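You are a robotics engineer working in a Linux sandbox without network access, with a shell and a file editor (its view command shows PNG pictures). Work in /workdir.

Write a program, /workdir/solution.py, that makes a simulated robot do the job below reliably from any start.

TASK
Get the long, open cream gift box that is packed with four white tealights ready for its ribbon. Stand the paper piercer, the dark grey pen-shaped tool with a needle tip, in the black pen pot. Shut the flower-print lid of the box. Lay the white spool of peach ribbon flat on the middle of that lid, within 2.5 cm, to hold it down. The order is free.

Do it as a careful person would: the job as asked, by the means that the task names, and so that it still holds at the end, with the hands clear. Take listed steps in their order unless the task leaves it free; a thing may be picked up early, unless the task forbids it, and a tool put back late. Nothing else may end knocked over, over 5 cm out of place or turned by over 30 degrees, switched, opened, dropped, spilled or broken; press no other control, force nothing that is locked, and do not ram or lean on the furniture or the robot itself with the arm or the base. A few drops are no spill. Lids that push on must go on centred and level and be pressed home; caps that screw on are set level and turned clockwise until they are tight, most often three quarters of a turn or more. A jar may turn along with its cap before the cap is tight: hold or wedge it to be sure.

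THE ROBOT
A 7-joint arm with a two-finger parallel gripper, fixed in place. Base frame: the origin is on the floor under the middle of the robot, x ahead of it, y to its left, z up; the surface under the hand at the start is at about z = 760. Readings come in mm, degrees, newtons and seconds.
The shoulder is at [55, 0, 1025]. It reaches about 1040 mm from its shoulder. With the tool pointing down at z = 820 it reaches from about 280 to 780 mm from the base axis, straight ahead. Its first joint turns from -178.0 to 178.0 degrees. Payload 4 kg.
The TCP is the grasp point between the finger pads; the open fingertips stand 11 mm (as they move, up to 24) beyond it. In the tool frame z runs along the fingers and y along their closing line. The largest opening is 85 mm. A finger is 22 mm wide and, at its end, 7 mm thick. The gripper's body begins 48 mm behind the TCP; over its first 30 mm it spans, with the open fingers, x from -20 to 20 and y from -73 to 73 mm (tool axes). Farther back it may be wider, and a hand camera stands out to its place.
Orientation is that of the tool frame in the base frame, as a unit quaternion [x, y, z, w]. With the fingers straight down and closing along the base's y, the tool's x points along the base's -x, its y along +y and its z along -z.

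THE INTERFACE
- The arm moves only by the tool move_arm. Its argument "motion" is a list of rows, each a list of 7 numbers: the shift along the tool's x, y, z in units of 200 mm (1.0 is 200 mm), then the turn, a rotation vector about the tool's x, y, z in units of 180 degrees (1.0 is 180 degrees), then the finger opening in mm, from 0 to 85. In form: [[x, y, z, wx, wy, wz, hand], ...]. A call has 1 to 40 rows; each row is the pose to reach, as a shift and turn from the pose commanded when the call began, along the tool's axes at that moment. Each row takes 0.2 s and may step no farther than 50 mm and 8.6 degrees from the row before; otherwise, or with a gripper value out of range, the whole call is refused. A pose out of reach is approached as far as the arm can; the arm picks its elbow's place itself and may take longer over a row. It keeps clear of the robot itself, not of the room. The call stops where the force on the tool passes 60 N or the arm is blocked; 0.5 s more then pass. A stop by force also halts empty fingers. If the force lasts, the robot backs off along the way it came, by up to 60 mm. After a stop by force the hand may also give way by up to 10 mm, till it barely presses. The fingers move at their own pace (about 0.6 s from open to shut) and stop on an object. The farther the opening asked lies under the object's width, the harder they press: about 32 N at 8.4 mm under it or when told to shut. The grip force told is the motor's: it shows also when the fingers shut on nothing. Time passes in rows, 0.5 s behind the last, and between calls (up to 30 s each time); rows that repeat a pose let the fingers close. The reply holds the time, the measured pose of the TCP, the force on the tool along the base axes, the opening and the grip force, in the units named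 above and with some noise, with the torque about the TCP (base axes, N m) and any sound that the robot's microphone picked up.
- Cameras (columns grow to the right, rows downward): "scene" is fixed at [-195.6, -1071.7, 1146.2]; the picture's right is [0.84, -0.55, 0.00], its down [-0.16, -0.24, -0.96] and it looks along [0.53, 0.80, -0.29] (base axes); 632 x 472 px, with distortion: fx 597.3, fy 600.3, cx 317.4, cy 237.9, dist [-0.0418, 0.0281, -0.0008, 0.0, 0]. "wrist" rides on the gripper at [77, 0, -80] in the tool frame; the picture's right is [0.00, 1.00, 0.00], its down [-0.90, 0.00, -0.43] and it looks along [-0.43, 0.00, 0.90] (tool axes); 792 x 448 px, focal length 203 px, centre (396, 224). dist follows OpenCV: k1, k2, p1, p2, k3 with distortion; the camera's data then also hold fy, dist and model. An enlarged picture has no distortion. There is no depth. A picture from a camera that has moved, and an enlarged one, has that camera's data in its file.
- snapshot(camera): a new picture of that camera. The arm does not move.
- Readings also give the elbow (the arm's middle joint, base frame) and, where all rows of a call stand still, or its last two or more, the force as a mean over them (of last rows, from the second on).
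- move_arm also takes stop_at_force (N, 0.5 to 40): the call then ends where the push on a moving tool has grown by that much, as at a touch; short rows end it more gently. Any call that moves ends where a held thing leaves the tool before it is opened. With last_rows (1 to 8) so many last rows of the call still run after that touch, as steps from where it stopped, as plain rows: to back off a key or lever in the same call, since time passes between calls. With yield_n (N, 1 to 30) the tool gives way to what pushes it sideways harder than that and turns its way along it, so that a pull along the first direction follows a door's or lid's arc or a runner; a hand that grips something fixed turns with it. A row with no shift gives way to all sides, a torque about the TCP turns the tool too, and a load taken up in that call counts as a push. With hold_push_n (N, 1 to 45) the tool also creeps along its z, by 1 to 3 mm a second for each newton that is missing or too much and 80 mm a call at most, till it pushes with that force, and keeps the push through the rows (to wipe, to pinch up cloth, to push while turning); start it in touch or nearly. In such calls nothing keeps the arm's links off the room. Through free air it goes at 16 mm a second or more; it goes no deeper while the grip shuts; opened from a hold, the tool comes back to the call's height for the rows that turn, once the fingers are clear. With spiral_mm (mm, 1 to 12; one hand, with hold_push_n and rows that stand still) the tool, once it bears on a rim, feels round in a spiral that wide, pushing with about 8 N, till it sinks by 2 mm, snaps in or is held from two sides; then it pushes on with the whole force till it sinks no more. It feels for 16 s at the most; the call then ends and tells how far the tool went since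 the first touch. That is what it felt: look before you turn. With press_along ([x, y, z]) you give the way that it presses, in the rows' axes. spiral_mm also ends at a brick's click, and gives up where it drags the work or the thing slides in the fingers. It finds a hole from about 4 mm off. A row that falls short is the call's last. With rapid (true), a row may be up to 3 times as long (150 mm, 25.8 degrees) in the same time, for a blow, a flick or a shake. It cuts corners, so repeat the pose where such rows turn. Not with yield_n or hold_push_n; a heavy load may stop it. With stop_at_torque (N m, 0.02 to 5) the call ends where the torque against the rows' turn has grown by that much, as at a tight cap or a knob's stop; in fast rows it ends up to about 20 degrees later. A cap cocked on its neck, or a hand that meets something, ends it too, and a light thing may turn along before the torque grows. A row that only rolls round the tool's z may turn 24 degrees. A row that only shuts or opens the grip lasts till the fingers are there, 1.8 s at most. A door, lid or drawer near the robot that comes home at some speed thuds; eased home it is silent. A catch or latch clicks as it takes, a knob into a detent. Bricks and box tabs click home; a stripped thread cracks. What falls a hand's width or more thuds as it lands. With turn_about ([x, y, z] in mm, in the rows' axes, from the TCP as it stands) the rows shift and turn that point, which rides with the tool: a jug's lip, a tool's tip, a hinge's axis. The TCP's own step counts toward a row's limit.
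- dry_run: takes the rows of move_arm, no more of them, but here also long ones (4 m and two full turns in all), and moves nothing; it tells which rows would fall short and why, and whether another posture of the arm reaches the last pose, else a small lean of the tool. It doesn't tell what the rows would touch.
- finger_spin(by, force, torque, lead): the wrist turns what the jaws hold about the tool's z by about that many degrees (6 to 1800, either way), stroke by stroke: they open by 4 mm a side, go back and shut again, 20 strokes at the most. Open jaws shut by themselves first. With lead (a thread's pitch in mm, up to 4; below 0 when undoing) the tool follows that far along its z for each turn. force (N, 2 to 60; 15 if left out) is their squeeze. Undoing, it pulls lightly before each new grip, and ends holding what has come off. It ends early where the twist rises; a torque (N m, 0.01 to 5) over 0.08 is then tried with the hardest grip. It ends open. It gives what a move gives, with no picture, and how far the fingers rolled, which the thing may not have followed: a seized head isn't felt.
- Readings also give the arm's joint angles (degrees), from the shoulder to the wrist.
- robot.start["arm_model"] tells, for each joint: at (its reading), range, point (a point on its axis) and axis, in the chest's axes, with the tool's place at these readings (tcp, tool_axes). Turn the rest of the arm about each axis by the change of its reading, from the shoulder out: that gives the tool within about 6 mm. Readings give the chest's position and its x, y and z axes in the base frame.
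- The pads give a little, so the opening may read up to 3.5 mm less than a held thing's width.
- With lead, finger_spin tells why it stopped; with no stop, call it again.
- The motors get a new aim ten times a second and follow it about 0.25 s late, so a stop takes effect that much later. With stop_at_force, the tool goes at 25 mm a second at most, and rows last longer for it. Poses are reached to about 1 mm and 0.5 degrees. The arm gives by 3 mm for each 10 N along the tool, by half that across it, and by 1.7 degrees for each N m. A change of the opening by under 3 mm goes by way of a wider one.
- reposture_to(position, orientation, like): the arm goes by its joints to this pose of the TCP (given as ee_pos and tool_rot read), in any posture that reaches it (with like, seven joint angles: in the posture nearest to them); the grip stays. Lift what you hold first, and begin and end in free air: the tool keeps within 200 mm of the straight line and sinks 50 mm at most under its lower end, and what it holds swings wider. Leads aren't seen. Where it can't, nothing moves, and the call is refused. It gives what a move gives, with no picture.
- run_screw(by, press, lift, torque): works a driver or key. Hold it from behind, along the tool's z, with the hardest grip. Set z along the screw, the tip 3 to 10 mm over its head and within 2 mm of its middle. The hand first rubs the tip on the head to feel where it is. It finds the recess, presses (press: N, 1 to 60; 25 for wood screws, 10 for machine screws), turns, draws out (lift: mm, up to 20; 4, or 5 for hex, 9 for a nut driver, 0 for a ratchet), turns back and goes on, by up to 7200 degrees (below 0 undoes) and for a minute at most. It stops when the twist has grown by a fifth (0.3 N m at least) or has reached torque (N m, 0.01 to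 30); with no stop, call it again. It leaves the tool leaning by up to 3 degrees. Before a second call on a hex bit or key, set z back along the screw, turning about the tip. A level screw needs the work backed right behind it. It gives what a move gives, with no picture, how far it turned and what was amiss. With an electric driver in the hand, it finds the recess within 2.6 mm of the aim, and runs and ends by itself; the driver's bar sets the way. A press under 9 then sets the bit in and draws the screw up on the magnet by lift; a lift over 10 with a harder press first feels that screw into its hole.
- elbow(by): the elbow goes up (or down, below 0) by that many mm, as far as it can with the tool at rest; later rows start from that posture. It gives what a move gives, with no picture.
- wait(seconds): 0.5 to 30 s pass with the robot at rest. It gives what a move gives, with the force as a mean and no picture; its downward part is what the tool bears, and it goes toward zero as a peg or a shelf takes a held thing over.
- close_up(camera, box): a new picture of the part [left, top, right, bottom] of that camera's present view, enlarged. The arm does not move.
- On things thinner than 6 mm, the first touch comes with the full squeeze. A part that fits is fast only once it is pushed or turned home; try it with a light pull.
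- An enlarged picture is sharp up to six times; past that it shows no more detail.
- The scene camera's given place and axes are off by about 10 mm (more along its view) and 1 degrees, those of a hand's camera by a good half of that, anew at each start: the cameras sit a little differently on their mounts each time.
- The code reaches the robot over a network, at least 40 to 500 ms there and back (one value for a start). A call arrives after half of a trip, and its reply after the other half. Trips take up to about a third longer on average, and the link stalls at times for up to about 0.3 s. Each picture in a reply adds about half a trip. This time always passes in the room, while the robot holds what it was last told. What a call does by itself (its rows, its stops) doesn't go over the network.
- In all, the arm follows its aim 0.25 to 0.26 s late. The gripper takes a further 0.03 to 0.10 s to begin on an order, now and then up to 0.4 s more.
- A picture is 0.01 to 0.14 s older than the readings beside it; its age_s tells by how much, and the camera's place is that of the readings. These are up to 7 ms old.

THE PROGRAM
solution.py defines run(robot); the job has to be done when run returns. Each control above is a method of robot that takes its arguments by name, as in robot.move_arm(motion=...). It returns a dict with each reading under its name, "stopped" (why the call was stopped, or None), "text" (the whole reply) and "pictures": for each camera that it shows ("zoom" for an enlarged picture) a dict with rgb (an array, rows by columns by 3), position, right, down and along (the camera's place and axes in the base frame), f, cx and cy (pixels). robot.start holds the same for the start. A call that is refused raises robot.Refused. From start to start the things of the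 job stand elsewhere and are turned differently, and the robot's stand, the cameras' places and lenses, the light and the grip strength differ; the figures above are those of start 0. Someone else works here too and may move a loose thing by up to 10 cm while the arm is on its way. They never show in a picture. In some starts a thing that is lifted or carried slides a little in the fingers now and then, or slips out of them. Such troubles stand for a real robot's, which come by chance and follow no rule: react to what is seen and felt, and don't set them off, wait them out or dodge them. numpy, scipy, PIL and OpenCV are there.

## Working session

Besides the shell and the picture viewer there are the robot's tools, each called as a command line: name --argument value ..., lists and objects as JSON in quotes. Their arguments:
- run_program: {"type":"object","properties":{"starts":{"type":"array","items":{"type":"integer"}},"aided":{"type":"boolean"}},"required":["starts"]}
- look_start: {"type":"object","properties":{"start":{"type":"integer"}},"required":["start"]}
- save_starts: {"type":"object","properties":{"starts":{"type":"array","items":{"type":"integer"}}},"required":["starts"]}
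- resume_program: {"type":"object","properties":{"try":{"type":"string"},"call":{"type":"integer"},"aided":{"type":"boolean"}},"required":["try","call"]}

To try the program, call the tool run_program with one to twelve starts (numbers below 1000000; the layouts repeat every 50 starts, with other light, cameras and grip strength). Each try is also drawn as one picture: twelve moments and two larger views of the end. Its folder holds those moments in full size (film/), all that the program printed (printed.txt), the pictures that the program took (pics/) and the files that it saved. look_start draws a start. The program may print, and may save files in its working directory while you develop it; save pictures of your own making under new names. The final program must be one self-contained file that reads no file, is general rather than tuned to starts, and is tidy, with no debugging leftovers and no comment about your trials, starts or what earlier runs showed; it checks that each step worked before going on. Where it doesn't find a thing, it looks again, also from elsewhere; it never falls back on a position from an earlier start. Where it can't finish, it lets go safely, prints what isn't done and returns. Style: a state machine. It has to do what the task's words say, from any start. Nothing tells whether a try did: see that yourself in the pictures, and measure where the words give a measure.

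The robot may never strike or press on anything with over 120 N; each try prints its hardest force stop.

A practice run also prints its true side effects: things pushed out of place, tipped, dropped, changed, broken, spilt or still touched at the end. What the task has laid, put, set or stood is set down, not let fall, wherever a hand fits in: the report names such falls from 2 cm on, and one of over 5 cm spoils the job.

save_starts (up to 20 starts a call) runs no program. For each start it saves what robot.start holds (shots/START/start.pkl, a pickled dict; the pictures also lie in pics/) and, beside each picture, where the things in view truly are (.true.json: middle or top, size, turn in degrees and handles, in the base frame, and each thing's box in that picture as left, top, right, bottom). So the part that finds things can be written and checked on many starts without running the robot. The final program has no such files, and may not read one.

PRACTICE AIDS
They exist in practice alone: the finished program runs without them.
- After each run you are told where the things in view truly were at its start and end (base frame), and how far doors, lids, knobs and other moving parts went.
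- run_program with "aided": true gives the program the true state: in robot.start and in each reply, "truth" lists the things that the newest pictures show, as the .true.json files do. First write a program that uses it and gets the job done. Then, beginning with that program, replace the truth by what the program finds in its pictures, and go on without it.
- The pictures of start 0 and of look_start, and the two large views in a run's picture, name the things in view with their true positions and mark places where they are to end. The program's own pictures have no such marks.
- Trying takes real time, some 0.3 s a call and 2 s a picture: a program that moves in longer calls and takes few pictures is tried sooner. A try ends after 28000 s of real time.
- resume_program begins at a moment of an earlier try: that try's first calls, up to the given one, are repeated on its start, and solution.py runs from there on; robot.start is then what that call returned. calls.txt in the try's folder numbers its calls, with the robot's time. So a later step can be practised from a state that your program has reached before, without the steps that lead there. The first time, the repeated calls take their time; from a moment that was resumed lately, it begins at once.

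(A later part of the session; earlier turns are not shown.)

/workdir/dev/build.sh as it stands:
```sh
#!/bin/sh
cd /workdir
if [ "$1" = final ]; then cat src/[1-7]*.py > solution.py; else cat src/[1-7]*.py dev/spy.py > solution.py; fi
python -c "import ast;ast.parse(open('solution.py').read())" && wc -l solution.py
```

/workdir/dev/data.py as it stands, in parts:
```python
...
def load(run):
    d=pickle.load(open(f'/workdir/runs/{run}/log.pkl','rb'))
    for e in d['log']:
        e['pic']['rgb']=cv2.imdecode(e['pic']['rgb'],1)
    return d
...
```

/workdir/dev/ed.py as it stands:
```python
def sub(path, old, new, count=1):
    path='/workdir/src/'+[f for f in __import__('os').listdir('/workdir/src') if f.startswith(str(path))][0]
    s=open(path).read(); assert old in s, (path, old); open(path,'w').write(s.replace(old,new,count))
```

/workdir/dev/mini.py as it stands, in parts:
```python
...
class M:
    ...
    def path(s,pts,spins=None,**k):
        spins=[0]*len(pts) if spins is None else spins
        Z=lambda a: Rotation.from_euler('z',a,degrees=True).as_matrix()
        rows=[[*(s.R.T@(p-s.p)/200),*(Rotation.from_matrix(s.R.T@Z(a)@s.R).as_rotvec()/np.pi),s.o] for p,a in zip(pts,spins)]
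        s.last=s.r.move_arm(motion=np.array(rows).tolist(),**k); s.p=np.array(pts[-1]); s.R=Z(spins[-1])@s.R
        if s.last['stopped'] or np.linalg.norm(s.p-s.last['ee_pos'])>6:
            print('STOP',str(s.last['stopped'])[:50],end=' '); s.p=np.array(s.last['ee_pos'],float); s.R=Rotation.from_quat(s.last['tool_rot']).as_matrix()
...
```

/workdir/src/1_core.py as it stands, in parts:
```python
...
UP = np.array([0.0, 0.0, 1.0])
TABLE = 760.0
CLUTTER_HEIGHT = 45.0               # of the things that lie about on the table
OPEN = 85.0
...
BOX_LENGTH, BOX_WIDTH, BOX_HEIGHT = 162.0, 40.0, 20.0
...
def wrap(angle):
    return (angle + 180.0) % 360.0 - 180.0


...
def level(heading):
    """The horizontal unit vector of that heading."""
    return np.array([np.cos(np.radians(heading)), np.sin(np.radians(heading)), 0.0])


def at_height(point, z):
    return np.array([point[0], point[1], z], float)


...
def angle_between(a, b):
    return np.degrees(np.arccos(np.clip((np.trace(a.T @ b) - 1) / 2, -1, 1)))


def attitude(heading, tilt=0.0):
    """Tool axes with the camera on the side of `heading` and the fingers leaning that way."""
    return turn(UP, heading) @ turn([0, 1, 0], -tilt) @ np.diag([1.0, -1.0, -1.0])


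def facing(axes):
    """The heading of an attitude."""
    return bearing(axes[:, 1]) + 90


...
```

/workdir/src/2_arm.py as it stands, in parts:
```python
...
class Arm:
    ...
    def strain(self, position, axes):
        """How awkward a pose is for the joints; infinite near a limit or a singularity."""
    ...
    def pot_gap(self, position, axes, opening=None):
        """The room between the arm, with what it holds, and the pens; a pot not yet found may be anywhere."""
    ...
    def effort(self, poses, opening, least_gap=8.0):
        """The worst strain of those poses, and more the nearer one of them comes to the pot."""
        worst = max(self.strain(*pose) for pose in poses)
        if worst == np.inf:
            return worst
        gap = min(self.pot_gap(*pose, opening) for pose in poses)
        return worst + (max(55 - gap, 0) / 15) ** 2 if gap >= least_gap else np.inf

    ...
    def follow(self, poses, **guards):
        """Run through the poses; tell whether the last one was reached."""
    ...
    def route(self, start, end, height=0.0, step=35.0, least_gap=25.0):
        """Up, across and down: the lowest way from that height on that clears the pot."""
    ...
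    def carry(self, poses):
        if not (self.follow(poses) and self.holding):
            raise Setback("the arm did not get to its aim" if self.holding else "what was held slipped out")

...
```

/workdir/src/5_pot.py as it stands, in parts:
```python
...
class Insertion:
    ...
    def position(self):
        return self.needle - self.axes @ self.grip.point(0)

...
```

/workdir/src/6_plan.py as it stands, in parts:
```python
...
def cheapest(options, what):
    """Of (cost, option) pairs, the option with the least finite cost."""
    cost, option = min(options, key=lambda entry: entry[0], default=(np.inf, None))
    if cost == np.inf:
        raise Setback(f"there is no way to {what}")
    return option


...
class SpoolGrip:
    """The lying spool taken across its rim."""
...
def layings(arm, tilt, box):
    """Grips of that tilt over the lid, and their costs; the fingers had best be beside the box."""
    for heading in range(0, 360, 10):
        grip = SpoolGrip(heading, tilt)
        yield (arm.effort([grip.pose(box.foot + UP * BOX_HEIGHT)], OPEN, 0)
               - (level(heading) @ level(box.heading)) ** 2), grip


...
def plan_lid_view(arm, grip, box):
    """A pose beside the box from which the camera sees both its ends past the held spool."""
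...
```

View /workdir/runs/046_start64/film.png

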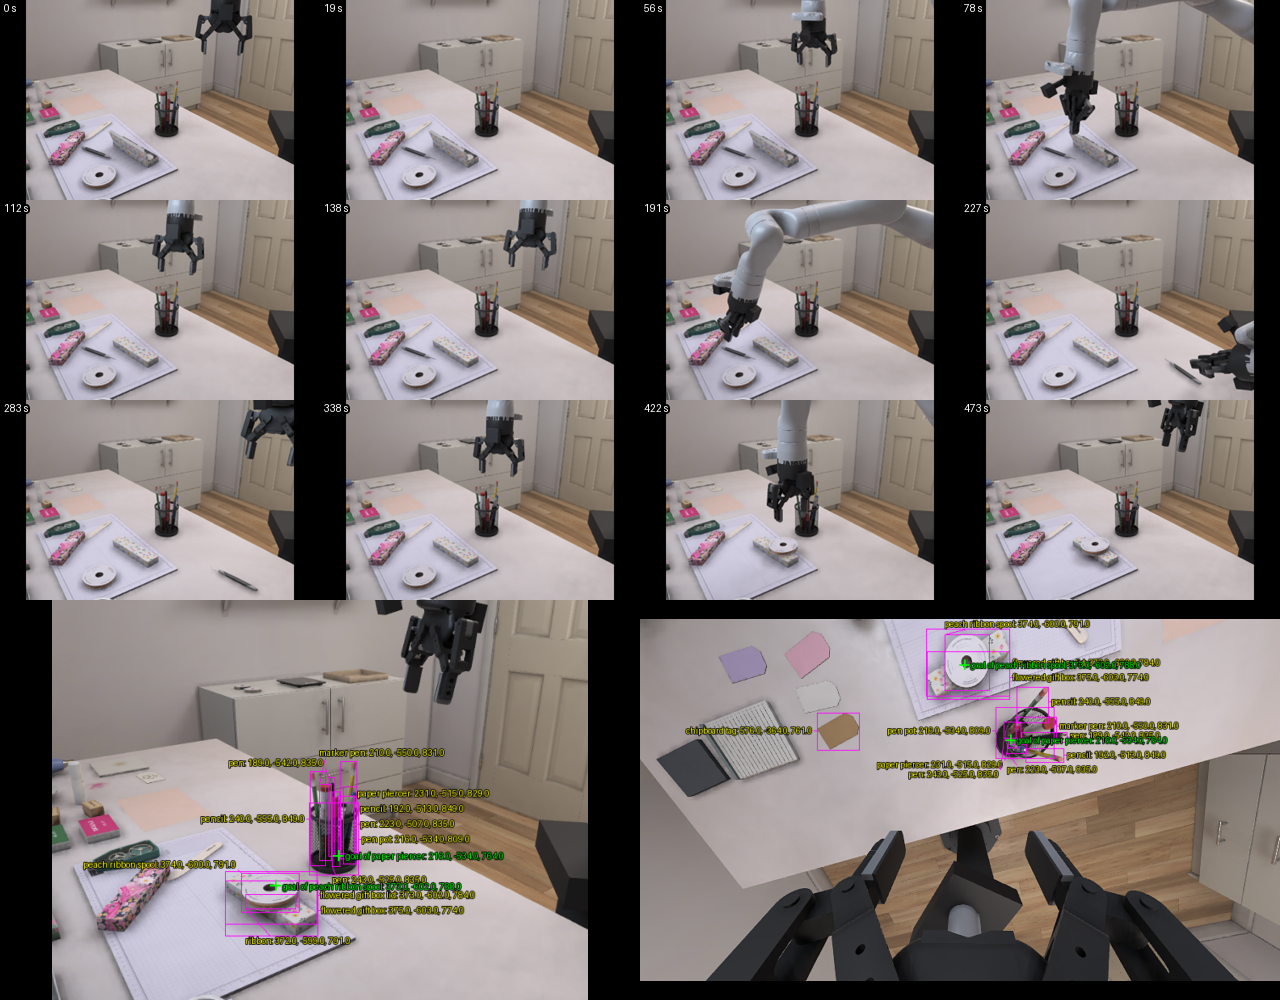

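```bash
cd /workdir && python - <<'E'
import json,numpy as np,collections
H=collections.defaultdict(list)
for L in range(30):
    T=[]
    for c in ('scene','wrist'): T+=json.load(open(f'/workdir/shots/{L}/pics/000_{c}.true.json'))['things']
    for t in T:
        if 'foot_top_z' in t: H[t['name']].append((t['foot_top_z'][1],t['size']))
for k,v in H.items(): print(k,len(v),sorted(set(x[0] for x in v)),v[0][1])
E
grep -h -E "slipped|slid" runs/0[34]*/printed.txt | sort | uniq -c; grep -l -E "spool on the lid: what" runs/*/printed.txt
```

```text
paper piercer 60 [775.0, 776.0, 777.0, 778.0] [133.0, 10.0, 10.0]
peach ribbon spool 60 [773.0, 778.0] [83.0, 83.0, 13.0]
pen 124 [906.0] [142.0, 12.0, 10.0]
pencil 82 [935.0] [172.0, 8.0, 8.0]
marker pen 40 [899.0] [135.0, 20.0, 18.0]
pen pot 32 [858.0] [80.0, 80.0, 98.0]
chipboard tag 66 [761.0] [90.0, 50.0, 1.0]
score board 12 [774.0] [168.0, 130.0, 14.0]
tealight 158 [781.0, 782.0, 783.0] [36.0, 36.0, 15.0]
flowered gift box 42 [784.0, 785.0, 786.0] [162.0, 40.0, 19.0]
bone folder 16 [770.0, 771.0] [152.0, 22.0, 5.0]
grid pad 10 [765.0, 766.0] [433.0, 279.0, 5.0]
finished gift 2 [799.0] [160.0, 47.0, 33.0]
piercing mat 2 [769.0] [125.0, 100.0, 9.0]
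bead pot lid 10 [788.0] [63.0, 68.0, 7.0]
bead pot 8 [786.0] [59.0, 59.0, 26.0]
      1 While laying the spool on the lid: what was held slipped out.
      3 While standing the piercer in the pot: the piercer has slid in the fingers.
     36 While standing the piercer in the pot: what was held slipped out.
runs/046_start64/printed.txt
```

```bash
cd /workdir && grep -h -E "plan_spool_grip|plan_winding" runs/04*/trace.txt | grep -o "tilt=[0-9]*" | sort | uniq -c; python - <<'E'
import sys; sys.path.insert(0,'dev')
from ed import sub
sub(1,'''ON_SPOOL = 72.0                     # the opening asked to hold the spool
''','''ON_SPOOL = 72.0                     # the opening asked to hold the spool
SPOOL_CARRY = TABLE + 47.0          # its underside clears the clutter, yet it cannot fall far
''')
sub(2,'''    def route(self, start, end, height=0.0, step=35.0, least_gap=25.0):
        """Up, across and down: the lowest way from that height on that clears the pot."""
        wanted = np.clip(min(self.pot_gap(*start), self.pot_gap(*end)) - 3, least_gap, 60)
''','''    def route(self, start, end, height=0.0, step=35.0, gaps=(25, 60)):
        """Up, across and down: the lowest way from that height on that clears the pot as well as its ends do."""
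        wanted = np.clip(min(self.pot_gap(*start), self.pot_gap(*end)) - 3, *gaps)
''')
sub(2,'''    def travel(self, position''','''    def low_route(self, position, axes):
        """A way for a held thing, which rises only where it must."""
        return self.route(self.pose, (position, axes), max(self.position[2], position[2]), 22, (-3, 12))

    def low_route_cost(self, position, axes):
        return max(min(self.strain(*pose), 9) + (pose[0][2] - self.position[2]) / 4
                   for pose in self.low_route(position, axes))

    def travel(self, position''')
sub(5,'step=25, least_gap=-3))','step=25, gaps=(-3, 60)))')
sub(6,'''    options = []
    for heading in range(0, 360, 10):
        pose = SpoolGrip(heading, max(grip.tilt, 25)).pose(box.foot + UP * (BOX_HEIGHT + 45) - level(heading) * 120)
        options.append((arm.effort([pose], OPEN) + 3 * (level(heading) @ level(box.heading)) ** 4, pose))
    return cheapest(options, "see the lid")


def plan_laying(arm, grip, box):
    return cheapest([(cost + (angle_between(arm.axes, attitude(turned.heading, turned.tilt)) / 120) ** 2, turned)
                     for cost, turned in layings(arm, grip.tilt, box)], "bring the spool over the lid")
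''','''    tilt, ends, options = max(grip.tilt, 15), list(layings(arm, grip.tilt, box)), []
    for heading in range(0, 360, 10):
        pose = SpoolGrip(heading, tilt).pose(at_height(box.foot - level(heading) * (80 + tilt / 2), SPOOL_CARRY))
        cost = (arm.effort([pose], OPEN) + 3 * (level(heading) @ level(box.heading)) ** 4
                + min(cost + (wrap(end.heading - heading) / 90) ** 2 for cost, end in ends))
        options.append((cost + arm.low_route_cost(*pose) if cost < np.inf else cost, pose))
    return cheapest(options, "see the lid")


def plan_laying(arm, grip, box):
    over_lid = at_height(box.foot, SPOOL_CARRY)
    return cheapest([(cost + (wrap(end.heading - facing(arm.axes)) / 120) ** 2 + arm.low_route_cost(*end.pose(over_lid)), end)
                     for cost, end in layings(arm, grip.tilt, box) if cost < np.inf], "bring the spool over the lid")
''')
sub(7,"arm.follow(arm.route(arm.pose, (position + UP * CLUTTER_HEIGHT, axes), step=25))","arm.follow(arm.low_route(position + UP * (CLUTTER_HEIGHT - 4), axes))")
sub(7,"arm.position + UP * (CLUTTER_HEIGHT - 18), arm.axes), 10))","arm.position + UP * (SPOOL_CARRY - self.spool.foot[2] - 22), arm.axes), 10))")
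sub(7,"arm.carry(arm.route(arm.pose, plan_lid_view(arm, self.spool_grip, box), step=25))","arm.carry(arm.low_route(*plan_lid_view(arm, self.spool_grip, box)))")
sub(7,"arm.carry(arm.route(arm.pose, (position + UP * 18, axes), arm.position[2], 20))","arm.carry(arm.low_route(position + UP * 18, axes))")
E
grep -n "least_gap" src/*.py; cat runs/046_start64/calls.txt | sed -n '140,152p'; grep -n "^-- find_spool" -A2 runs/046_start64/trace.txt
```

```text
      8 tilt=0
      4 tilt=10
      5 tilt=15
     10 tilt=20
      2 tilt=25
      2 tilt=40
      6 tilt=5
src/2_arm.py:96:    def effort(self, poses, opening, least_gap=8.0):
src/2_arm.py:102:        return worst + (max(55 - gap, 0) / 15) ** 2 if gap >= least_gap else np.inf
140 349.8 s move_arm
141 350.1 s close_up
142 356.7 s move_arm
143 359.2 s reposture_to
144 360.8 s move_arm
145 361.1 s close_up
146 366.0 s move_arm
147 366.2 s close_up
148 369.2 s move_arm
149 369.5 s close_up
150 371.1 s move_arm
151 371.4 s close_up
152 374.0 s move_arm
304:-- find_spool 
305-142 move 12 t 356.7 [211.6, -422.6, 1069.7] F [-0.2, 0.7, 0.7] w 85.2 [-43, 13, 35, 90, -9, 69, 9] 
306-143 repo 0 t 359.2 [211.6, -423.6, 1069.7] F [0.1, 0.0, 0.1] w 85.2 [-66, 12, 5, 89, -1, 69, 1] 
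--
349:-- find_spool 
350-169 move 1 t 409.0 [274.0, -395.5, 1070.0] F [-0.4, -0.2, -0.4] w 85.4 [-63, 12, -2, 89, 0, 69, 0] 
351-170 repo 0 t 410.0 [274.0, -395.5, 1070.0] F [0.8, -0.1, -1.1] w 85.4 [-63, 12, -2, 89, 0, 69, 0] 
```

```bash
cd /workdir && sh dev/build.sh
```

```text
1840 solution.py
```

run_program --starts '[113,64,71,72,73,74,75,76,77,78]'

```text
start 113: the program ran to its end; ended at 358 s after 137 calls; force stops 0; side effects: none; picture: runs/047_start113/film.png
truly, at the start (base frame, mm): paper piercer middle [365.0, -600.0, 772.0], turned -109.0 degrees; pen pot top [214.0, -444.0, 764.0], turned -13.0 degrees; flowered gift box lid middle [360.0, -512.0, 808.0], turned to 110.0 degrees (shut 0.0, open 135.0); peach ribbon spool middle [515.0, -438.0, 767.0], turned 54.0 degrees; pencil middle [192.0, -468.0, 849.0], turned 49.0 degrees; pen middle [206.0, -417.0, 835.0], turned -77.0 degrees; marker pen middle [198.0, -438.0, 831.0], turned 94.0 degrees; pencil middle [235.0, -420.0, 849.0], turned -132.0 degrees; pen middle [223.0, -471.0, 835.0], turned 107.0 degrees; pen middle [241.0, -451.0, 835.0], turned 169.0 degrees; pen pot middle [214.0, -444.0, 809.0], turned -13.0 degrees
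truly, at the end (base frame, mm): paper piercer middle [218.0, -446.0, 819.0], turned 22.0 degrees; pen pot top [214.0, -444.0, 764.0], turned -13.0 degrees; flowered gift box lid middle [325.0, -497.0, 784.0], turned to -0.0 degrees (shut 0.0, open 135.0); peach ribbon spool middle [327.0, -497.0, 792.0], turned -40.0 degrees; pencil middle [235.0, -420.0, 849.0], turned -132.0 degrees; pen middle [241.0, -451.0, 835.0], turned 169.0 degrees; pen middle [206.0, -417.0, 835.0], turned -77.0 degrees; pencil middle [193.0, -468.0, 850.0], turned 47.0 degrees; pen middle [223.0, -471.0, 835.0], turned 107.0 degrees; marker pen middle [198.0, -438.0, 831.0], turned 94.0 degrees; pen pot middle [214.0, -444.0, 809.0], turned -13.0 degrees; ribbon middle [322.0, -497.0, 790.0], its own corners [[298.0, -514.0, 796.0], [296.0, -512.0, 787.0], [326.0, -535.0, 785.0], [323.0, -541.0, 792.0]], 32% lying open; flowered gift box middle [327.0, -498.0, 774.0], turned -123.0 degrees; grid pad middle [325.0, -615.0, 762.0], turned -134.0 degrees; chipboard tag middle [541.0, -258.0, 761.0], turned -127.0 degrees; bead pot lid middle [578.0, -496.0, 784.0], turned -135.0 degrees
truly, parts that move: flowered gift box lid turns from 0 (shut) to 135 (open) degrees: 110 at the start, -0 to 110 on the way, -0 at the end; punch lever turns from 0 (shut) to 20 (open) degrees: -0 at the start, -0 to -0 on the way, -0 at the end
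The box is ready for its ribbon.

start 64: the program ran to its end; ended at 422 s after 177 calls; force stops 0; side effects: none; picture: runs/047_start64/film.png
truly, at the start (base frame, mm): paper piercer middle [401.0, -706.0, 770.0], turned -109.0 degrees; pen pot top [216.0, -534.0, 764.0], turned 78.0 degrees; flowered gift box lid middle [396.0, -618.0, 806.0], turned to 110.0 degrees (shut 0.0, open 135.0); peach ribbon spool middle [502.0, -658.0, 771.0], turned -135.0 degrees; pencil middle [192.0, -513.0, 849.0], turned -41.0 degrees; pen middle [223.0, -507.0, 835.0], turned -100.0 degrees; pen middle [243.0, -524.0, 835.0], turned -162.0 degrees; pencil middle [240.0, -555.0, 849.0], turned 140.0 degrees; pen middle [189.0, -542.0, 835.0], turned 14.0 degrees; marker pen middle [210.0, -550.0, 831.0], turned -176.0 degrees; pen pot middle [216.0, -534.0, 809.0], turned 78.0 degrees; tealight middle [406.0, -556.0, 773.0], turned -135.0 degrees; tealight middle [385.0, -587.0, 773.0], turned -68.0 degrees; flowered gift box middle [374.0, -603.0, 774.0], turned -124.0 degrees; tealight middle [364.0, -619.0, 773.0], turned -1.0 degrees; tealight middle [342.0, -650.0, 773.0], turned 66.0 degrees
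truly, at the end (base frame, mm): paper piercer middle [231.0, -527.0, 831.0], turned 10.0 degrees; pen pot top [216.0, -534.0, 764.0], turned 78.0 degrees; flowered gift box lid middle [373.0, -602.0, 784.0], turned to -0.0 degrees (shut 0.0, open 135.0); peach ribbon spool middle [374.0, -604.0, 791.0], turned 178.0 degrees; pencil middle [192.0, -513.0, 849.0], turned -41.0 degrees; pen middle [223.0, -507.0, 835.0], turned -100.0 degrees; pen middle [243.0, -524.0, 835.0], turned -162.0 degrees; pencil middle [240.0, -555.0, 849.0], turned 140.0 degrees; pen middle [189.0, -542.0, 835.0], turned 14.0 degrees; marker pen middle [210.0, -550.0, 831.0], turned -175.0 degrees; pen pot middle [216.0, -534.0, 809.0], turned 78.0 degrees; ribbon middle [374.0, -603.0, 791.0], its own corners [[390.0, -574.0, 796.0], [390.0, -574.0, 787.0], [345.0, -582.0, 787.0], [345.0, -582.0, 796.0]], 13% lying open; flowered gift box middle [374.0, -603.0, 774.0], turned -124.0 degrees; chipboard tag middle [576.0, -364.0, 761.0], turned -127.0 degrees
truly, parts that move: flowered gift box lid turns from 0 (shut) to 135 (open) degrees: 110 at the start, -0 to 110 on the way, -0 at the end; green gift box lid turns from 0 (shut) to 135 (open) degrees: -0 at the start, -0 to -0 on the way, -0 at the end
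While standing the piercer in the pot: what was held slipped out.
While standing the piercer in the pot: what was held slipped out.
The box is ready for its ribbon.

start 71: the program ran to its end; ended at 1958 s after 879 calls; force stops 0; side effects: none; picture: runs/047_start71/film.png
truly, at the start (base frame, mm): paper piercer middle [732.0, -216.0, 770.0], turned -64.0 degrees; pen pot top [380.0, -501.0, 764.0], turned -96.0 degrees; flowered gift box lid middle [667.0, -157.0, 806.0], turned to 110.0 degrees (shut 0.0, open 135.0); peach ribbon spool middle [824.0, -114.0, 771.0], turned -4.0 degrees; tealight middle [630.0, -106.0, 773.0], turned -90.0 degrees; chipboard tag middle [615.0, 150.0, 761.0], turned -82.0 degrees; tealight middle [638.0, -143.0, 773.0], turned -23.0 degrees; flowered gift box middle [641.0, -162.0, 774.0], turned -79.0 degrees; tealight middle [645.0, -181.0, 773.0], turned 44.0 degrees; chipboard tag middle [690.0, 160.0, 761.0], turned -96.0 degrees; tealight middle [652.0, -218.0, 773.0], turned 111.0 degrees; bead pot lid middle [810.0, 8.0, 784.0], turned -90.0 degrees; chipboard tag middle [765.0, 140.0, 761.0], turned -78.0 degrees; bead pot middle [813.0, 8.0, 773.0], turned -90.0 degrees; grid pad middle [720.0, -248.0, 762.0], turned -90.0 degrees; ribbon middle [824.0, -115.0, 771.0], its own corners [[807.0, -144.0, 776.0], [807.0, -144.0, 767.0], [852.0, -137.0, 767.0], [853.0, -137.0, 776.0]], 13% lying open
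truly, at the end (base frame, mm): paper piercer middle [370.0, -477.0, 863.0], turned -127.0 degrees; pen pot top [380.0, -501.0, 764.0], turned -96.0 degrees; flowered gift box lid middle [639.0, -162.0, 784.0], turned to -0.0 degrees (shut 0.0, open 135.0); peach ribbon spool middle [641.0, -162.0, 791.0], turned -44.0 degrees; ribbon middle [640.0, -163.0, 791.0], its own corners [[609.0, -175.0, 796.0], [609.0, -175.0, 787.0], [649.0, -198.0, 787.0], [649.0, -198.0, 796.0]], 14% lying open; flowered gift box middle [641.0, -162.0, 774.0], turned -79.0 degrees; grid pad middle [720.0, -248.0, 762.0], turned -90.0 degrees; bone folder middle [679.0, -356.0, 768.0], turned -148.0 degrees; pencil middle [354.0, -483.0, 849.0], turned -33.0 degrees; pen middle [406.0, -490.0, 835.0], turned -160.0 degrees; marker pen middle [384.0, -485.0, 831.0], turned 11.0 degrees; pencil middle [406.0, -520.0, 849.0], turned 144.0 degrees; chipboard tag middle [615.0, 150.0, 761.0], turned -82.0 degrees
truly, parts that move: flowered gift box lid turns from 0 (shut) to 135 (open) degrees: 110 at the start, -0 to 110 on the way, -0 at the end; green gift box lid turns from 0 (shut) to 135 (open) degrees: -0 at the start, -0 to -0 on the way, -0 at the end; punch lever turns from 0 (shut) to 20 (open) degrees: -0 at the start, -0 to -0 on the way, -0 at the end; embossing flap turns from 0 (shut) to 105 (open) degrees: -0 at the start, -0 to -0 on the way, -0 at the end; press bed slides from 0 (shut) to 230 (open) mm: -0 at the start, -0 to -0 on the way, -0 at the end; press crank turns from 0 (shut) to 360 (open) degrees: -0 at the start, -0 to -0 on the way, -0 at the end
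While standing the piercer in the pot: what was held slipped out.
While standing the piercer in the pot: what was held slipped out.
While standing the piercer in the pot: what was held slipped out.
While standing the piercer in the pot: what was held slipped out.
While standing the piercer in the pot: the paper piercer was not found.
While standing the piercer in the pot: the paper piercer was not found.
While standing the piercer in the pot: the paper piercer was not found.
While standing the piercer in the pot: the paper piercer was not found.
While standing the piercer in the pot: the paper piercer was not found.
While standing the piercer in the pot: row 5 steps farther than a row can; nothing moved.
While standing the piercer in the pot: the paper piercer was not found.
While standing the piercer in the pot: the paper piercer was not found.
While standing the piercer in the pot: the paper piercer was not found.
While standing the piercer in the pot: the paper piercer was not found.
While standing the piercer in the pot: the paper piercer was not found.
While standing the piercer in the pot: the paper piercer was not found.
Not done: standing the piercer in the pot.

start 72: the program ran to its end; ended at 280 s after 135 calls; force stops 0; side effects: none; picture: runs/047_start72/film.png
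truly, at the start (base frame, mm): paper piercer middle [732.0, -266.0, 770.0], turned -64.0 degrees; pen pot top [493.0, -578.0, 764.0], turned -69.0 degrees; flowered gift box lid middle [667.0, -207.0, 806.0], turned to 110.0 degrees (shut 0.0, open 135.0); peach ribbon spool middle [828.0, -175.0, 771.0], turned -96.0 degrees; pencil middle [461.0, -574.0, 849.0], turned -6.0 degrees; pen middle [511.0, -557.0, 835.0], turned -133.0 degrees; marker pen middle [489.0, -562.0, 831.0], turned 38.0 degrees; tealight middle [645.0, -231.0, 773.0], turned 44.0 degrees; tealight middle [637.0, -193.0, 773.0], turned -23.0 degrees; pencil middle [525.0, -583.0, 849.0], turned 172.0 degrees; flowered gift box middle [641.0, -212.0, 774.0], turned -79.0 degrees; pen middle [476.0, -601.0, 835.0], turned 51.0 degrees; tealight middle [652.0, -268.0, 773.0], turned 111.0 degrees; tealight middle [630.0, -156.0, 773.0], turned -90.0 degrees; pen pot middle [493.0, -578.0, 809.0], turned -69.0 degrees; pen middle [502.0, -605.0, 835.0], turned 113.0 degrees
truly, at the end (base frame, mm): paper piercer middle [490.0, -603.0, 829.0], turned -80.0 degrees; pen pot top [493.0, -578.0, 764.0], turned -69.0 degrees; flowered gift box lid middle [639.0, -212.0, 784.0], turned to -0.0 degrees (shut 0.0, open 135.0); peach ribbon spool middle [642.0, -214.0, 791.0], turned -166.0 degrees; ribbon middle [641.0, -212.0, 791.0], its own corners [[648.0, -180.0, 796.0], [648.0, -180.0, 787.0], [607.0, -201.0, 787.0], [607.0, -200.0, 796.0]], 14% lying open; flowered gift box middle [641.0, -212.0, 774.0], turned -79.0 degrees; grid pad middle [720.0, -298.0, 762.0], turned -90.0 degrees; bone folder middle [679.0, -407.0, 768.0], turned -148.0 degrees; chipboard tag middle [615.0, 100.0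, 761.0], turned -82.0 degrees; pen middle [511.0, -557.0, 835.0], turned -133.0 degrees
truly, parts that move: flowered gift box lid turns from 0 (shut) to 135 (open) degrees: 110 at the start, -0 to 110 on the way, -0 at the end; green gift box lid turns from 0 (shut) to 135 (open) degrees: -0 at the start, -0 to -0 on the way, -0 at the end
The box is ready for its ribbon.

start 73: the program ran to its end; ended at 1151 s after 614 calls; force stops 0; side effects: peach spool doesn't lie flat; picture: runs/047_start73/film.png
truly, at the start (base frame, mm): paper piercer middle [682.0, -166.0, 770.0], turned -64.0 degrees; pen pot top [362.0, -470.0, 764.0], turned -119.0 degrees; flowered gift box lid middle [617.0, -107.0, 806.0], turned to 110.0 degrees (shut 0.0, open 135.0); peach ribbon spool middle [554.0, 61.0, 766.0], turned 86.0 degrees; pencil middle [345.0, -443.0, 849.0], turned -57.0 degrees; pen middle [333.0, -472.0, 835.0], turned 1.0 degrees; marker pen middle [372.0, -457.0, 831.0], turned -13.0 degrees; pen middle [390.0, -470.0, 835.0], turned 177.0 degrees; pencil middle [378.0, -497.0, 849.0], turned 122.0 degrees; pen middle [347.0, -494.0, 835.0], turned 63.0 degrees; pen pot middle [362.0, -470.0, 809.0], turned -119.0 degrees; tealight middle [602.0, -168.0, 773.0], turned 111.0 degrees; tealight middle [595.0, -131.0, 773.0], turned 44.0 degrees; flowered gift box middle [591.0, -112.0, 774.0], turned -79.0 degrees; bone folder middle [629.0, -307.0, 768.0], turned -148.0 degrees; tealight middle [588.0, -93.0, 773.0], turned -23.0 degrees
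truly, at the end (base frame, mm): paper piercer middle [363.0, -495.0, 829.0], turned -81.0 degrees; pen pot top [362.0, -470.0, 764.0], turned -119.0 degrees; flowered gift box lid middle [589.0, -111.0, 784.0], turned to -0.0 degrees (shut 0.0, open 135.0); peach ribbon spool middle [543.0, -31.0, 784.0], turned -20.0 degrees; ribbon middle [543.0, -32.0, 784.0], its own corners [[520.0, -56.0, 778.0], [524.0, -56.0, 770.0], [565.0, -61.0, 791.0], [561.0, -61.0, 799.0]], 20% lying open; flowered gift box middle [591.0, -110.0, 774.0], turned -80.0 degrees; grid pad middle [670.0, -198.0, 762.0], turned -90.0 degrees; chipboard tag middle [565.0, 200.0, 761.0], turned -82.0 degrees; bead pot lid middle [760.0, 57.0, 784.0], turned -90.0 degrees; bead pot middle [763.0, 57.0, 773.0], turned -90.0 degrees; chipboard tag middle [640.0, 210.0, 761.0], turned -96.0 degrees; bone folder middle [629.0, -307.0, 768.0], turned -148.0 degrees; chipboard tag middle [715.0, 190.0, 761.0], turned -78.0 degrees; finished gift middle [746.0, -242.0, 782.0], turned -132.0 degrees
truly, parts that move: flowered gift box lid turns from 0 (shut) to 135 (open) degrees: 110 at the start, -0 to 110 on the way, -0 at the end; green gift box lid turns from 0 (shut) to 135 (open) degrees: -0 at the start, -0 to -0 on the way, -0 at the end; punch lever turns from 0 (shut) to 20 (open) degrees: -0 at the start, -0 to -0 on the way, -0 at the end; press crank turns from 0 (shut) to 360 (open) degrees: -0 at the start, -0 to -0 on the way, -0 at the end; punch pin slides from 0 (shut) to 7 (open) mm: -0 at the start, -0 to -0 on the way, -0 at the end
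While standing the piercer in the pot: what was held slipped out.
While standing the piercer in the pot: what was held slipped out.
While laying the spool on the lid: what was held slipped out.
While laying the spool on the lid: the ribbon spool was not found.
While laying the spool on the lid: the ribbon spool was not found.
While laying the spool on the lid: the fingers missed the spool.
While laying the spool on the lid: the ribbon spool was not found.
While laying the spool on the lid: the ribbon spool was not found.
While laying the spool on the lid: the ribbon spool was not found.
While laying the spool on the lid: the spool does not meet the lid.
While laying the spool on the lid: the spool does not meet the lid.
While laying the spool on the lid: the spool does not meet the lid.
Not done: laying the spool on the lid.

start 74: the program ran to its end; ended at 634 s after 298 calls; force stops 0; side effects: none; picture: runs/047_start74/film.png
truly, at the start (base frame, mm): paper piercer middle [682.0, -266.0, 770.0], turned -64.0 degrees; pen pot top [407.0, -653.0, 764.0], turned -135.0 degrees; flowered gift box lid middle [617.0, -207.0, 806.0], turned to 110.0 degrees (shut 0.0, open 135.0); peach ribbon spool middle [720.0, -160.0, 771.0], turned -90.0 degrees; tealight middle [587.0, -193.0, 773.0], turned -23.0 degrees; tealight middle [595.0, -231.0, 773.0], turned 44.0 degrees; tealight middle [580.0, -156.0, 773.0], turned -90.0 degrees; flowered gift box middle [591.0, -212.0, 774.0], turned -79.0 degrees; tealight middle [602.0, -268.0, 773.0], turned 111.0 degrees; grid pad middle [670.0, -298.0, 762.0], turned -90.0 degrees; bone folder middle [629.0, -407.0, 768.0], turned -148.0 degrees
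truly, at the end (base frame, mm): paper piercer middle [400.0, -678.0, 830.0], turned -126.0 degrees; pen pot top [407.0, -653.0, 764.0], turned -135.0 degrees; flowered gift box lid middle [589.0, -212.0, 784.0], turned to -0.0 degrees (shut 0.0, open 135.0); peach ribbon spool middle [592.0, -213.0, 791.0], turned -132.0 degrees; ribbon middle [589.0, -212.0, 791.0], its own corners [[578.0, -181.0, 796.0], [578.0, -181.0, 787.0], [556.0, -221.0, 787.0], [555.0, -221.0, 796.0]], 15% lying open; flowered gift box middle [591.0, -212.0, 774.0], turned -79.0 degrees; grid pad middle [670.0, -298.0, 762.0], turned -90.0 degrees; bone folder middle [629.0, -407.0, 768.0], turned -148.0 degrees; chipboard tag middle [565.0, 100.0, 761.0], turned -82.0 degrees; bead pot lid middle [760.0, -43.0, 784.0], turned -90.0 degrees; finished gift middle [746.0, -342.0, 782.0], turned -132.0 degrees; bead pot middle [763.0, -43.0, 773.0], turned -90.0 degrees
truly, parts that move: flowered gift box lid turns from 0 (shut) to 135 (open) degrees: 110 at the start, -0 to 110 on the way, -0 at the end; green gift box lid turns from 0 (shut) to 135 (open) degrees: -0 at the start, -0 to -0 on the way, -0 at the end
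While standing the piercer in the pot: what was held slipped out.
While standing the piercer in the pot: what was held slipped out.
While standing the piercer in the pot: what was held slipped out.
While standing the piercer in the pot: what was held slipped out.
While standing the piercer in the pot: what was held slipped out.
While standing the piercer in the pot: what was held slipped out.
While standing the piercer in the pot: the paper piercer is no longer where it was.
The box is ready for its ribbon.

start 75: the program ran to its end; ended at 322 s after 135 calls; force stops 0; side effects: none; picture: runs/047_start75/film.png
truly, at the start (base frame, mm): paper piercer middle [401.0, -706.0, 770.0], turned -109.0 degrees; pen pot top [188.0, -580.0, 764.0], turned -48.0 degrees; flowered gift box lid middle [396.0, -618.0, 806.0], turned to 110.0 degrees (shut 0.0, open 135.0); peach ribbon spool middle [502.0, -658.0, 771.0], turned -135.0 degrees; chipboard tag middle [576.0, -364.0, 761.0], turned -127.0 degrees; tealight middle [406.0, -556.0, 773.0], turned -135.0 degrees; chipboard tag middle [636.0, -410.0, 761.0], turned -141.0 degrees; tealight middle [385.0, -587.0, 773.0], turned -68.0 degrees; pencil middle [219.0, -573.0, 849.0], turned -167.0 degrees; flowered gift box middle [374.0, -603.0, 774.0], turned -124.0 degrees; pen middle [198.0, -553.0, 835.0], turned -112.0 degrees; chipboard tag middle [675.0, -477.0, 761.0], turned -123.0 degrees; tealight middle [364.0, -619.0, 773.0], turned -1.0 degrees; marker pen middle [179.0, -566.0, 831.0], turned 59.0 degrees; pen middle [206.0, -601.0, 835.0], turned 134.0 degrees; bead pot lid middle [613.0, -602.0, 784.0], turned -135.0 degrees
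truly, at the end (base frame, mm): paper piercer middle [214.0, -584.0, 830.0], turned -12.0 degrees; pen pot top [188.0, -580.0, 764.0], turned -48.0 degrees; flowered gift box lid middle [372.0, -602.0, 784.0], turned to -0.0 degrees (shut 0.0, open 135.0); peach ribbon spool middle [373.0, -606.0, 791.0], turned -175.0 degrees; pencil middle [219.0, -573.0, 849.0], turned -167.0 degrees; pen middle [198.0, -553.0, 835.0], turned -112.0 degrees; marker pen middle [179.0, -566.0, 831.0], turned 59.0 degrees; pencil middle [157.0, -587.0, 849.0], turned 15.0 degrees; pen middle [206.0, -601.0, 835.0], turned 134.0 degrees; pen middle [181.0, -607.0, 835.0], turned 72.0 degrees; pen pot middle [188.0, -580.0, 809.0], turned -48.0 degrees; ribbon middle [373.0, -604.0, 791.0], its own corners [[384.0, -573.0, 796.0], [384.0, -573.0, 787.0], [340.0, -587.0, 787.0], [340.0, -586.0, 796.0]], 15% lying open; flowered gift box middle [374.0, -603.0, 774.0], turned -124.0 degrees; chipboard tag middle [576.0, -364.0, 761.0], turned -127.0 degrees
truly, parts that move: flowered gift box lid turns from 0 (shut) to 135 (open) degrees: 110 at the start, -0 to 110 on the way, -0 at the end; green gift box lid turns from 0 (shut) to 135 (open) degrees: -0 at the start, -0 to -0 on the way, -0 at the end
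The box is ready for its ribbon.

start 76: the program ran to its end; ended at 406 s after 190 calls; force stops 0; side effects: none; picture: runs/047_start76/film.png
truly, at the start (base frame, mm): paper piercer middle [401.0, -635.0, 770.0], turned -109.0 degrees; pen pot top [98.0, -584.0, 764.0], turned 143.0 degrees; flowered gift box lid middle [396.0, -547.0, 806.0], turned to 110.0 degrees (shut 0.0, open 135.0); peach ribbon spool middle [502.0, -587.0, 771.0], turned -135.0 degrees; tealight middle [406.0, -485.0, 773.0], turned -135.0 degrees; tealight middle [385.0, -517.0, 773.0], turned -68.0 degrees; flowered gift box middle [374.0, -532.0, 774.0], turned -124.0 degrees; tealight middle [364.0, -548.0, 773.0], turned -1.0 degrees; tealight middle [342.0, -579.0, 773.0], turned 66.0 degrees; pencil middle [127.0, -571.0, 849.0], turned -154.0 degrees; chipboard tag middle [576.0, -293.0, 761.0], turned -127.0 degrees; pen middle [100.0, -555.0, 835.0], turned -97.0 degrees; pen middle [76.0, -567.0, 835.0], turned -35.0 degrees; marker pen middle [110.0, -596.0, 831.0], turned -110.0 degrees; ribbon middle [501.0, -586.0, 771.0], its own corners [[490.0, -555.0, 776.0], [490.0, -555.0, 767.0], [466.0, -593.0, 767.0], [465.0, -593.0, 776.0]], 14% lying open; chipboard tag middle [636.0, -339.0, 761.0], turned -141.0 degrees
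truly, at the end (base frame, mm): paper piercer middle [70.0, -582.0, 830.0], turned 155.0 degrees; pen pot top [98.0, -584.0, 764.0], turned 143.0 degrees; flowered gift box lid middle [372.0, -531.0, 784.0], turned to -0.0 degrees (shut 0.0, open 135.0); peach ribbon spool middle [374.0, -535.0, 791.0], turned -175.0 degrees; pencil middle [127.0, -571.0, 849.0], turned -154.0 degrees; pen middle [100.0, -555.0, 835.0], turned -97.0 degrees; ribbon middle [374.0, -533.0, 791.0], its own corners [[386.0, -503.0, 796.0], [386.0, -503.0, 787.0], [342.0, -517.0, 787.0], [342.0, -517.0, 796.0]], 14% lying open; pen middle [76.0, -567.0, 835.0], turned -35.0 degrees; flowered gift box middle [374.0, -532.0, 774.0], turned -124.0 degrees; marker pen middle [110.0, -596.0, 831.0], turned -110.0 degrees; pencil middle [68.0, -597.0, 849.0], turned 24.0 degrees; pen middle [94.0, -612.0, 835.0], turned 79.0 degrees; pen pot middle [98.0, -584.0, 809.0], turned 143.0 degrees; grid pad middle [369.0, -649.0, 762.0], turned -135.0 degrees; bone folder middle [264.0, -697.0, 768.0], turned 167.0 degrees
truly, parts that move: flowered gift box lid turns from 0 (shut) to 135 (open) degrees: 110 at the start, -0 to 110 on the way, -0 at the end; green gift box lid turns from 0 (shut) to 135 (open) degrees: -0 at the start, -0 to -0 on the way, -0 at the end
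While standing the piercer in the pot: what was held slipped out.
While standing the piercer in the pot: what was held slipped out.
The box is ready for its ribbon.

start 77: the program ran to its end; ended at 338 s after 149 calls; force stops 0; side effects: none; picture: runs/047_start77/film.png
truly, at the start (base frame, mm): paper piercer middle [732.0, -266.0, 770.0], turned -64.0 degrees; pen pot top [334.0, -388.0, 764.0], turned 167.0 degrees; flowered gift box lid middle [667.0, -207.0, 806.0], turned to 110.0 degrees (shut 0.0, open 135.0); peach ribbon spool middle [832.0, -124.0, 771.0], turned 177.0 degrees; tealight middle [630.0, -156.0, 773.0], turned -90.0 degrees; tealight middle [637.0, -193.0, 773.0], turned -23.0 degrees; flowered gift box middle [641.0, -212.0, 774.0], turned -79.0 degrees; tealight middle [645.0, -231.0, 773.0], turned 44.0 degrees; tealight middle [652.0, -268.0, 773.0], turned 111.0 degrees; chipboard tag middle [615.0, 100.0, 761.0], turned -82.0 degrees; pencil middle [355.0, -364.0, 849.0], turned -130.0 degrees; chipboard tag middle [690.0, 110.0, 761.0], turned -96.0 degrees; bead pot lid middle [810.0, -43.0, 784.0], turned -90.0 degrees; pen middle [324.0, -361.0, 835.0], turned -72.0 degrees; bead pot middle [813.0, -43.0, 773.0], turned -90.0 degrees; grid pad middle [720.0, -298.0, 762.0], turned -90.0 degrees
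truly, at the end (base frame, mm): paper piercer middle [314.0, -374.0, 829.0], turned 167.0 degrees; pen pot top [334.0, -388.0, 764.0], turned 167.0 degrees; flowered gift box lid middle [639.0, -212.0, 784.0], turned to -0.0 degrees (shut 0.0, open 135.0); peach ribbon spool middle [642.0, -212.0, 791.0], turned 167.0 degrees; pencil middle [355.0, -364.0, 849.0], turned -130.0 degrees; pen middle [324.0, -361.0, 835.0], turned -73.0 degrees; ribbon middle [642.0, -210.0, 791.0], its own corners [[662.0, -185.0, 796.0], [662.0, -185.0, 787.0], [617.0, -185.0, 787.0], [617.0, -185.0, 796.0]], 14% lying open; marker pen middle [350.0, -394.0, 831.0], turned -86.0 degrees; flowered gift box middle [641.0, -212.0, 774.0], turned -79.0 degrees; pen middle [306.0, -383.0, 835.0], turned 0.0 degrees; pen middle [342.0, -415.0, 835.0], turned 103.0 degrees; pencil middle [312.0, -412.0, 849.0], turned 48.0 degrees; pen pot middle [334.0, -388.0, 809.0], turned 167.0 degrees; grid pad middle [720.0, -298.0, 762.0], turned -90.0 degrees; bone folder middle [679.0, -407.0, 768.0], turned -148.0 degrees; chipboard tag middle [615.0, 100.0, 761.0], turned -82.0 degrees
truly, parts that move: flowered gift box lid turns from 0 (shut) to 135 (open) degrees: 110 at the start, -0 to 110 on the way, -0 at the end; green gift box lid turns from 0 (shut) to 135 (open) degrees: -0 at the start, -0 to -0 on the way, -0 at the end
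The box is ready for its ribbon.

start 78: the program ran to its end; ended at 300 s after 135 calls; force stops 0; side effects: none; picture: runs/047_start78/film.png
truly, at the start (base frame, mm): paper piercer middle [682.0, -266.0, 770.0], turned -64.0 degrees; pen pot top [369.0, -456.0, 764.0], turned -178.0 degrees; flowered gift box lid middle [617.0, -207.0, 806.0], turned to 110.0 degrees (shut 0.0, open 135.0); peach ribbon spool middle [781.0, -196.0, 771.0], turned -175.0 degrees; pen middle [341.0, -456.0, 835.0], turned 4.0 degrees; pencil middle [354.0, -484.0, 849.0], turned 63.0 degrees; pen middle [353.0, -432.0, 835.0], turned -58.0 degrees; pencil middle [383.0, -428.0, 849.0], turned -116.0 degrees; pen middle [383.0, -480.0, 835.0], turned 118.0 degrees; marker pen middle [386.0, -458.0, 831.0], turned -71.0 degrees; pen pot middle [369.0, -456.0, 809.0], turned -178.0 degrees
truly, at the end (base frame, mm): paper piercer middle [350.0, -474.0, 830.0], turned -120.0 degrees; pen pot top [369.0, -456.0, 764.0], turned -178.0 degrees; flowered gift box lid middle [589.0, -212.0, 784.0], turned to -0.0 degrees (shut 0.0, open 135.0); peach ribbon spool middle [591.0, -214.0, 791.0], turned 116.0 degrees; ribbon middle [593.0, -212.0, 791.0], its own corners [[626.0, -213.0, 796.0], [626.0, -213.0, 787.0], [597.0, -177.0, 787.0], [597.0, -177.0, 796.0]], 14% lying open; flowered gift box middle [591.0, -212.0, 774.0], turned -79.0 degrees; pencil middle [383.0, -428.0, 849.0], turned -116.0 degrees; pen middle [353.0, -432.0, 835.0], turned -58.0 degrees; grid pad middle [670.0, -298.0, 762.0], turned -90.0 degrees; marker pen middle [386.0, -458.0, 831.0], turned -71.0 degrees; pen middle [341.0, -456.0, 835.0], turned 4.0 degrees; pen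 middle [383.0, -480.0, 835.0], turned 118.0 degrees; pencil middle [354.0, -484.0, 849.0], turned 63.0 degrees; pen pot middle [369.0, -456.0, 809.0], turned -178.0 degrees; bone folder middle [629.0, -407.0, 768.0], turned -148.0 degrees; chipboard tag middle [565.0, 100.0, 761.0], turned -82.0 degrees
truly, parts that move: flowered gift box lid turns from 0 (shut) to 135 (open) degrees: 110 at the start, -0 to 110 on the way, -0 at the end; green gift box lid turns from 0 (shut) to 135 (open) degrees: -0 at the start, -0 to -0 on the way, -0 at the end
The box is ready for its ribbon.
```

```bash
cd /workdir && grep -E "^--|^!!|left the tool|slip_mark|plan_insertions|plan_staging|REFUSED" runs/047_start71/trace.txt | cut -c1-210 | head -60
```

```text
-- survey 
-- shut_lid 
-- check_lid 
-- measure_pot 
      plan_insertions [<tilt 60 needle [370.0, -511.0, 805.0] lean 3 head 50 room 7.1> <tilt 60 needle [382.0, -514.0, 805.0] lean 3 head 100 room 7.1> <tilt 60 needle [379.0, -511.0, 805.0] lean 6 head 100 roo
-- find_piercer 
-- shift_piercer 
      plan_staging <paper piercer/piercer [418.7, -318.2, 760.0] h240.0 L0.00> 0.4s
-- find_piercer 
-- take_piercer 
      slip_mark 49 0.0s
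!! SETBACK what was held slipped out
-- recover 
-- measure_pot 
-- find_piercer 
-- shift_piercer 
      plan_staging <paper piercer/piercer [418.7, -318.2, 760.0] h240.0 L0.00> 0.4s
-- find_piercer 
-- take_piercer 
      slip_mark 50 0.0s
      slip_mark 52 0.0s
120 move 40 t 269.4 [429.0, -331.4, 937.1] F [-0.2, -1.3, -0.5] w 0.0 [-50, 32, -13, 86, 8, 64, 39] stopped in row 22: the held thing left the tool; the command
!! SETBACK what was held slipped out
-- recover 
-- measure_pot 
-- find_piercer 
-- shift_piercer 
      plan_staging <paper piercer/piercer [418.7, -290.2, 760.0] h240.0 L0.00> 0.3s
-- find_piercer 
-- take_piercer 
      slip_mark 41 0.0s
152 move 12 t 332.6 [445.1, -246.0, 903.1] F [-0.2, -0.3, -0.9] w 0.0 [-23, 29, 14, 97, -8, 55, -80] stopped in row 12: the held thing left the tool; the command
!! SETBACK what was held slipped out
-- recover 
-- measure_pot 
-- find_piercer 
-- take_piercer 
      slip_mark 42 0.0s
      slip_mark 38 0.0s
172 move 3 t 376.2 [400.6, -446.7, 1074.3] F [-0.2, -0.4, -0.7] w 0.0 [-57, 36, -29, 58, 33, 91, 88] stopped in row 1: the held thing left the tool; the commande
!! SETBACK what was held slipped out
-- recover 
-- measure_pot 
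-- find_piercer 
!! SETBACK the paper piercer was not found
-- recover 
-- measure_pot 
-- find_piercer 
!! SETBACK the paper piercer was not found
-- recover 
-- measure_pot 
-- find_piercer 
!! SETBACK the paper piercer was not found
-- recover 
-- measure_pot 
-- find_piercer 
!! SETBACK the paper piercer was not found
-- recover 
-- measure_pot 
-- find_piercer 
```

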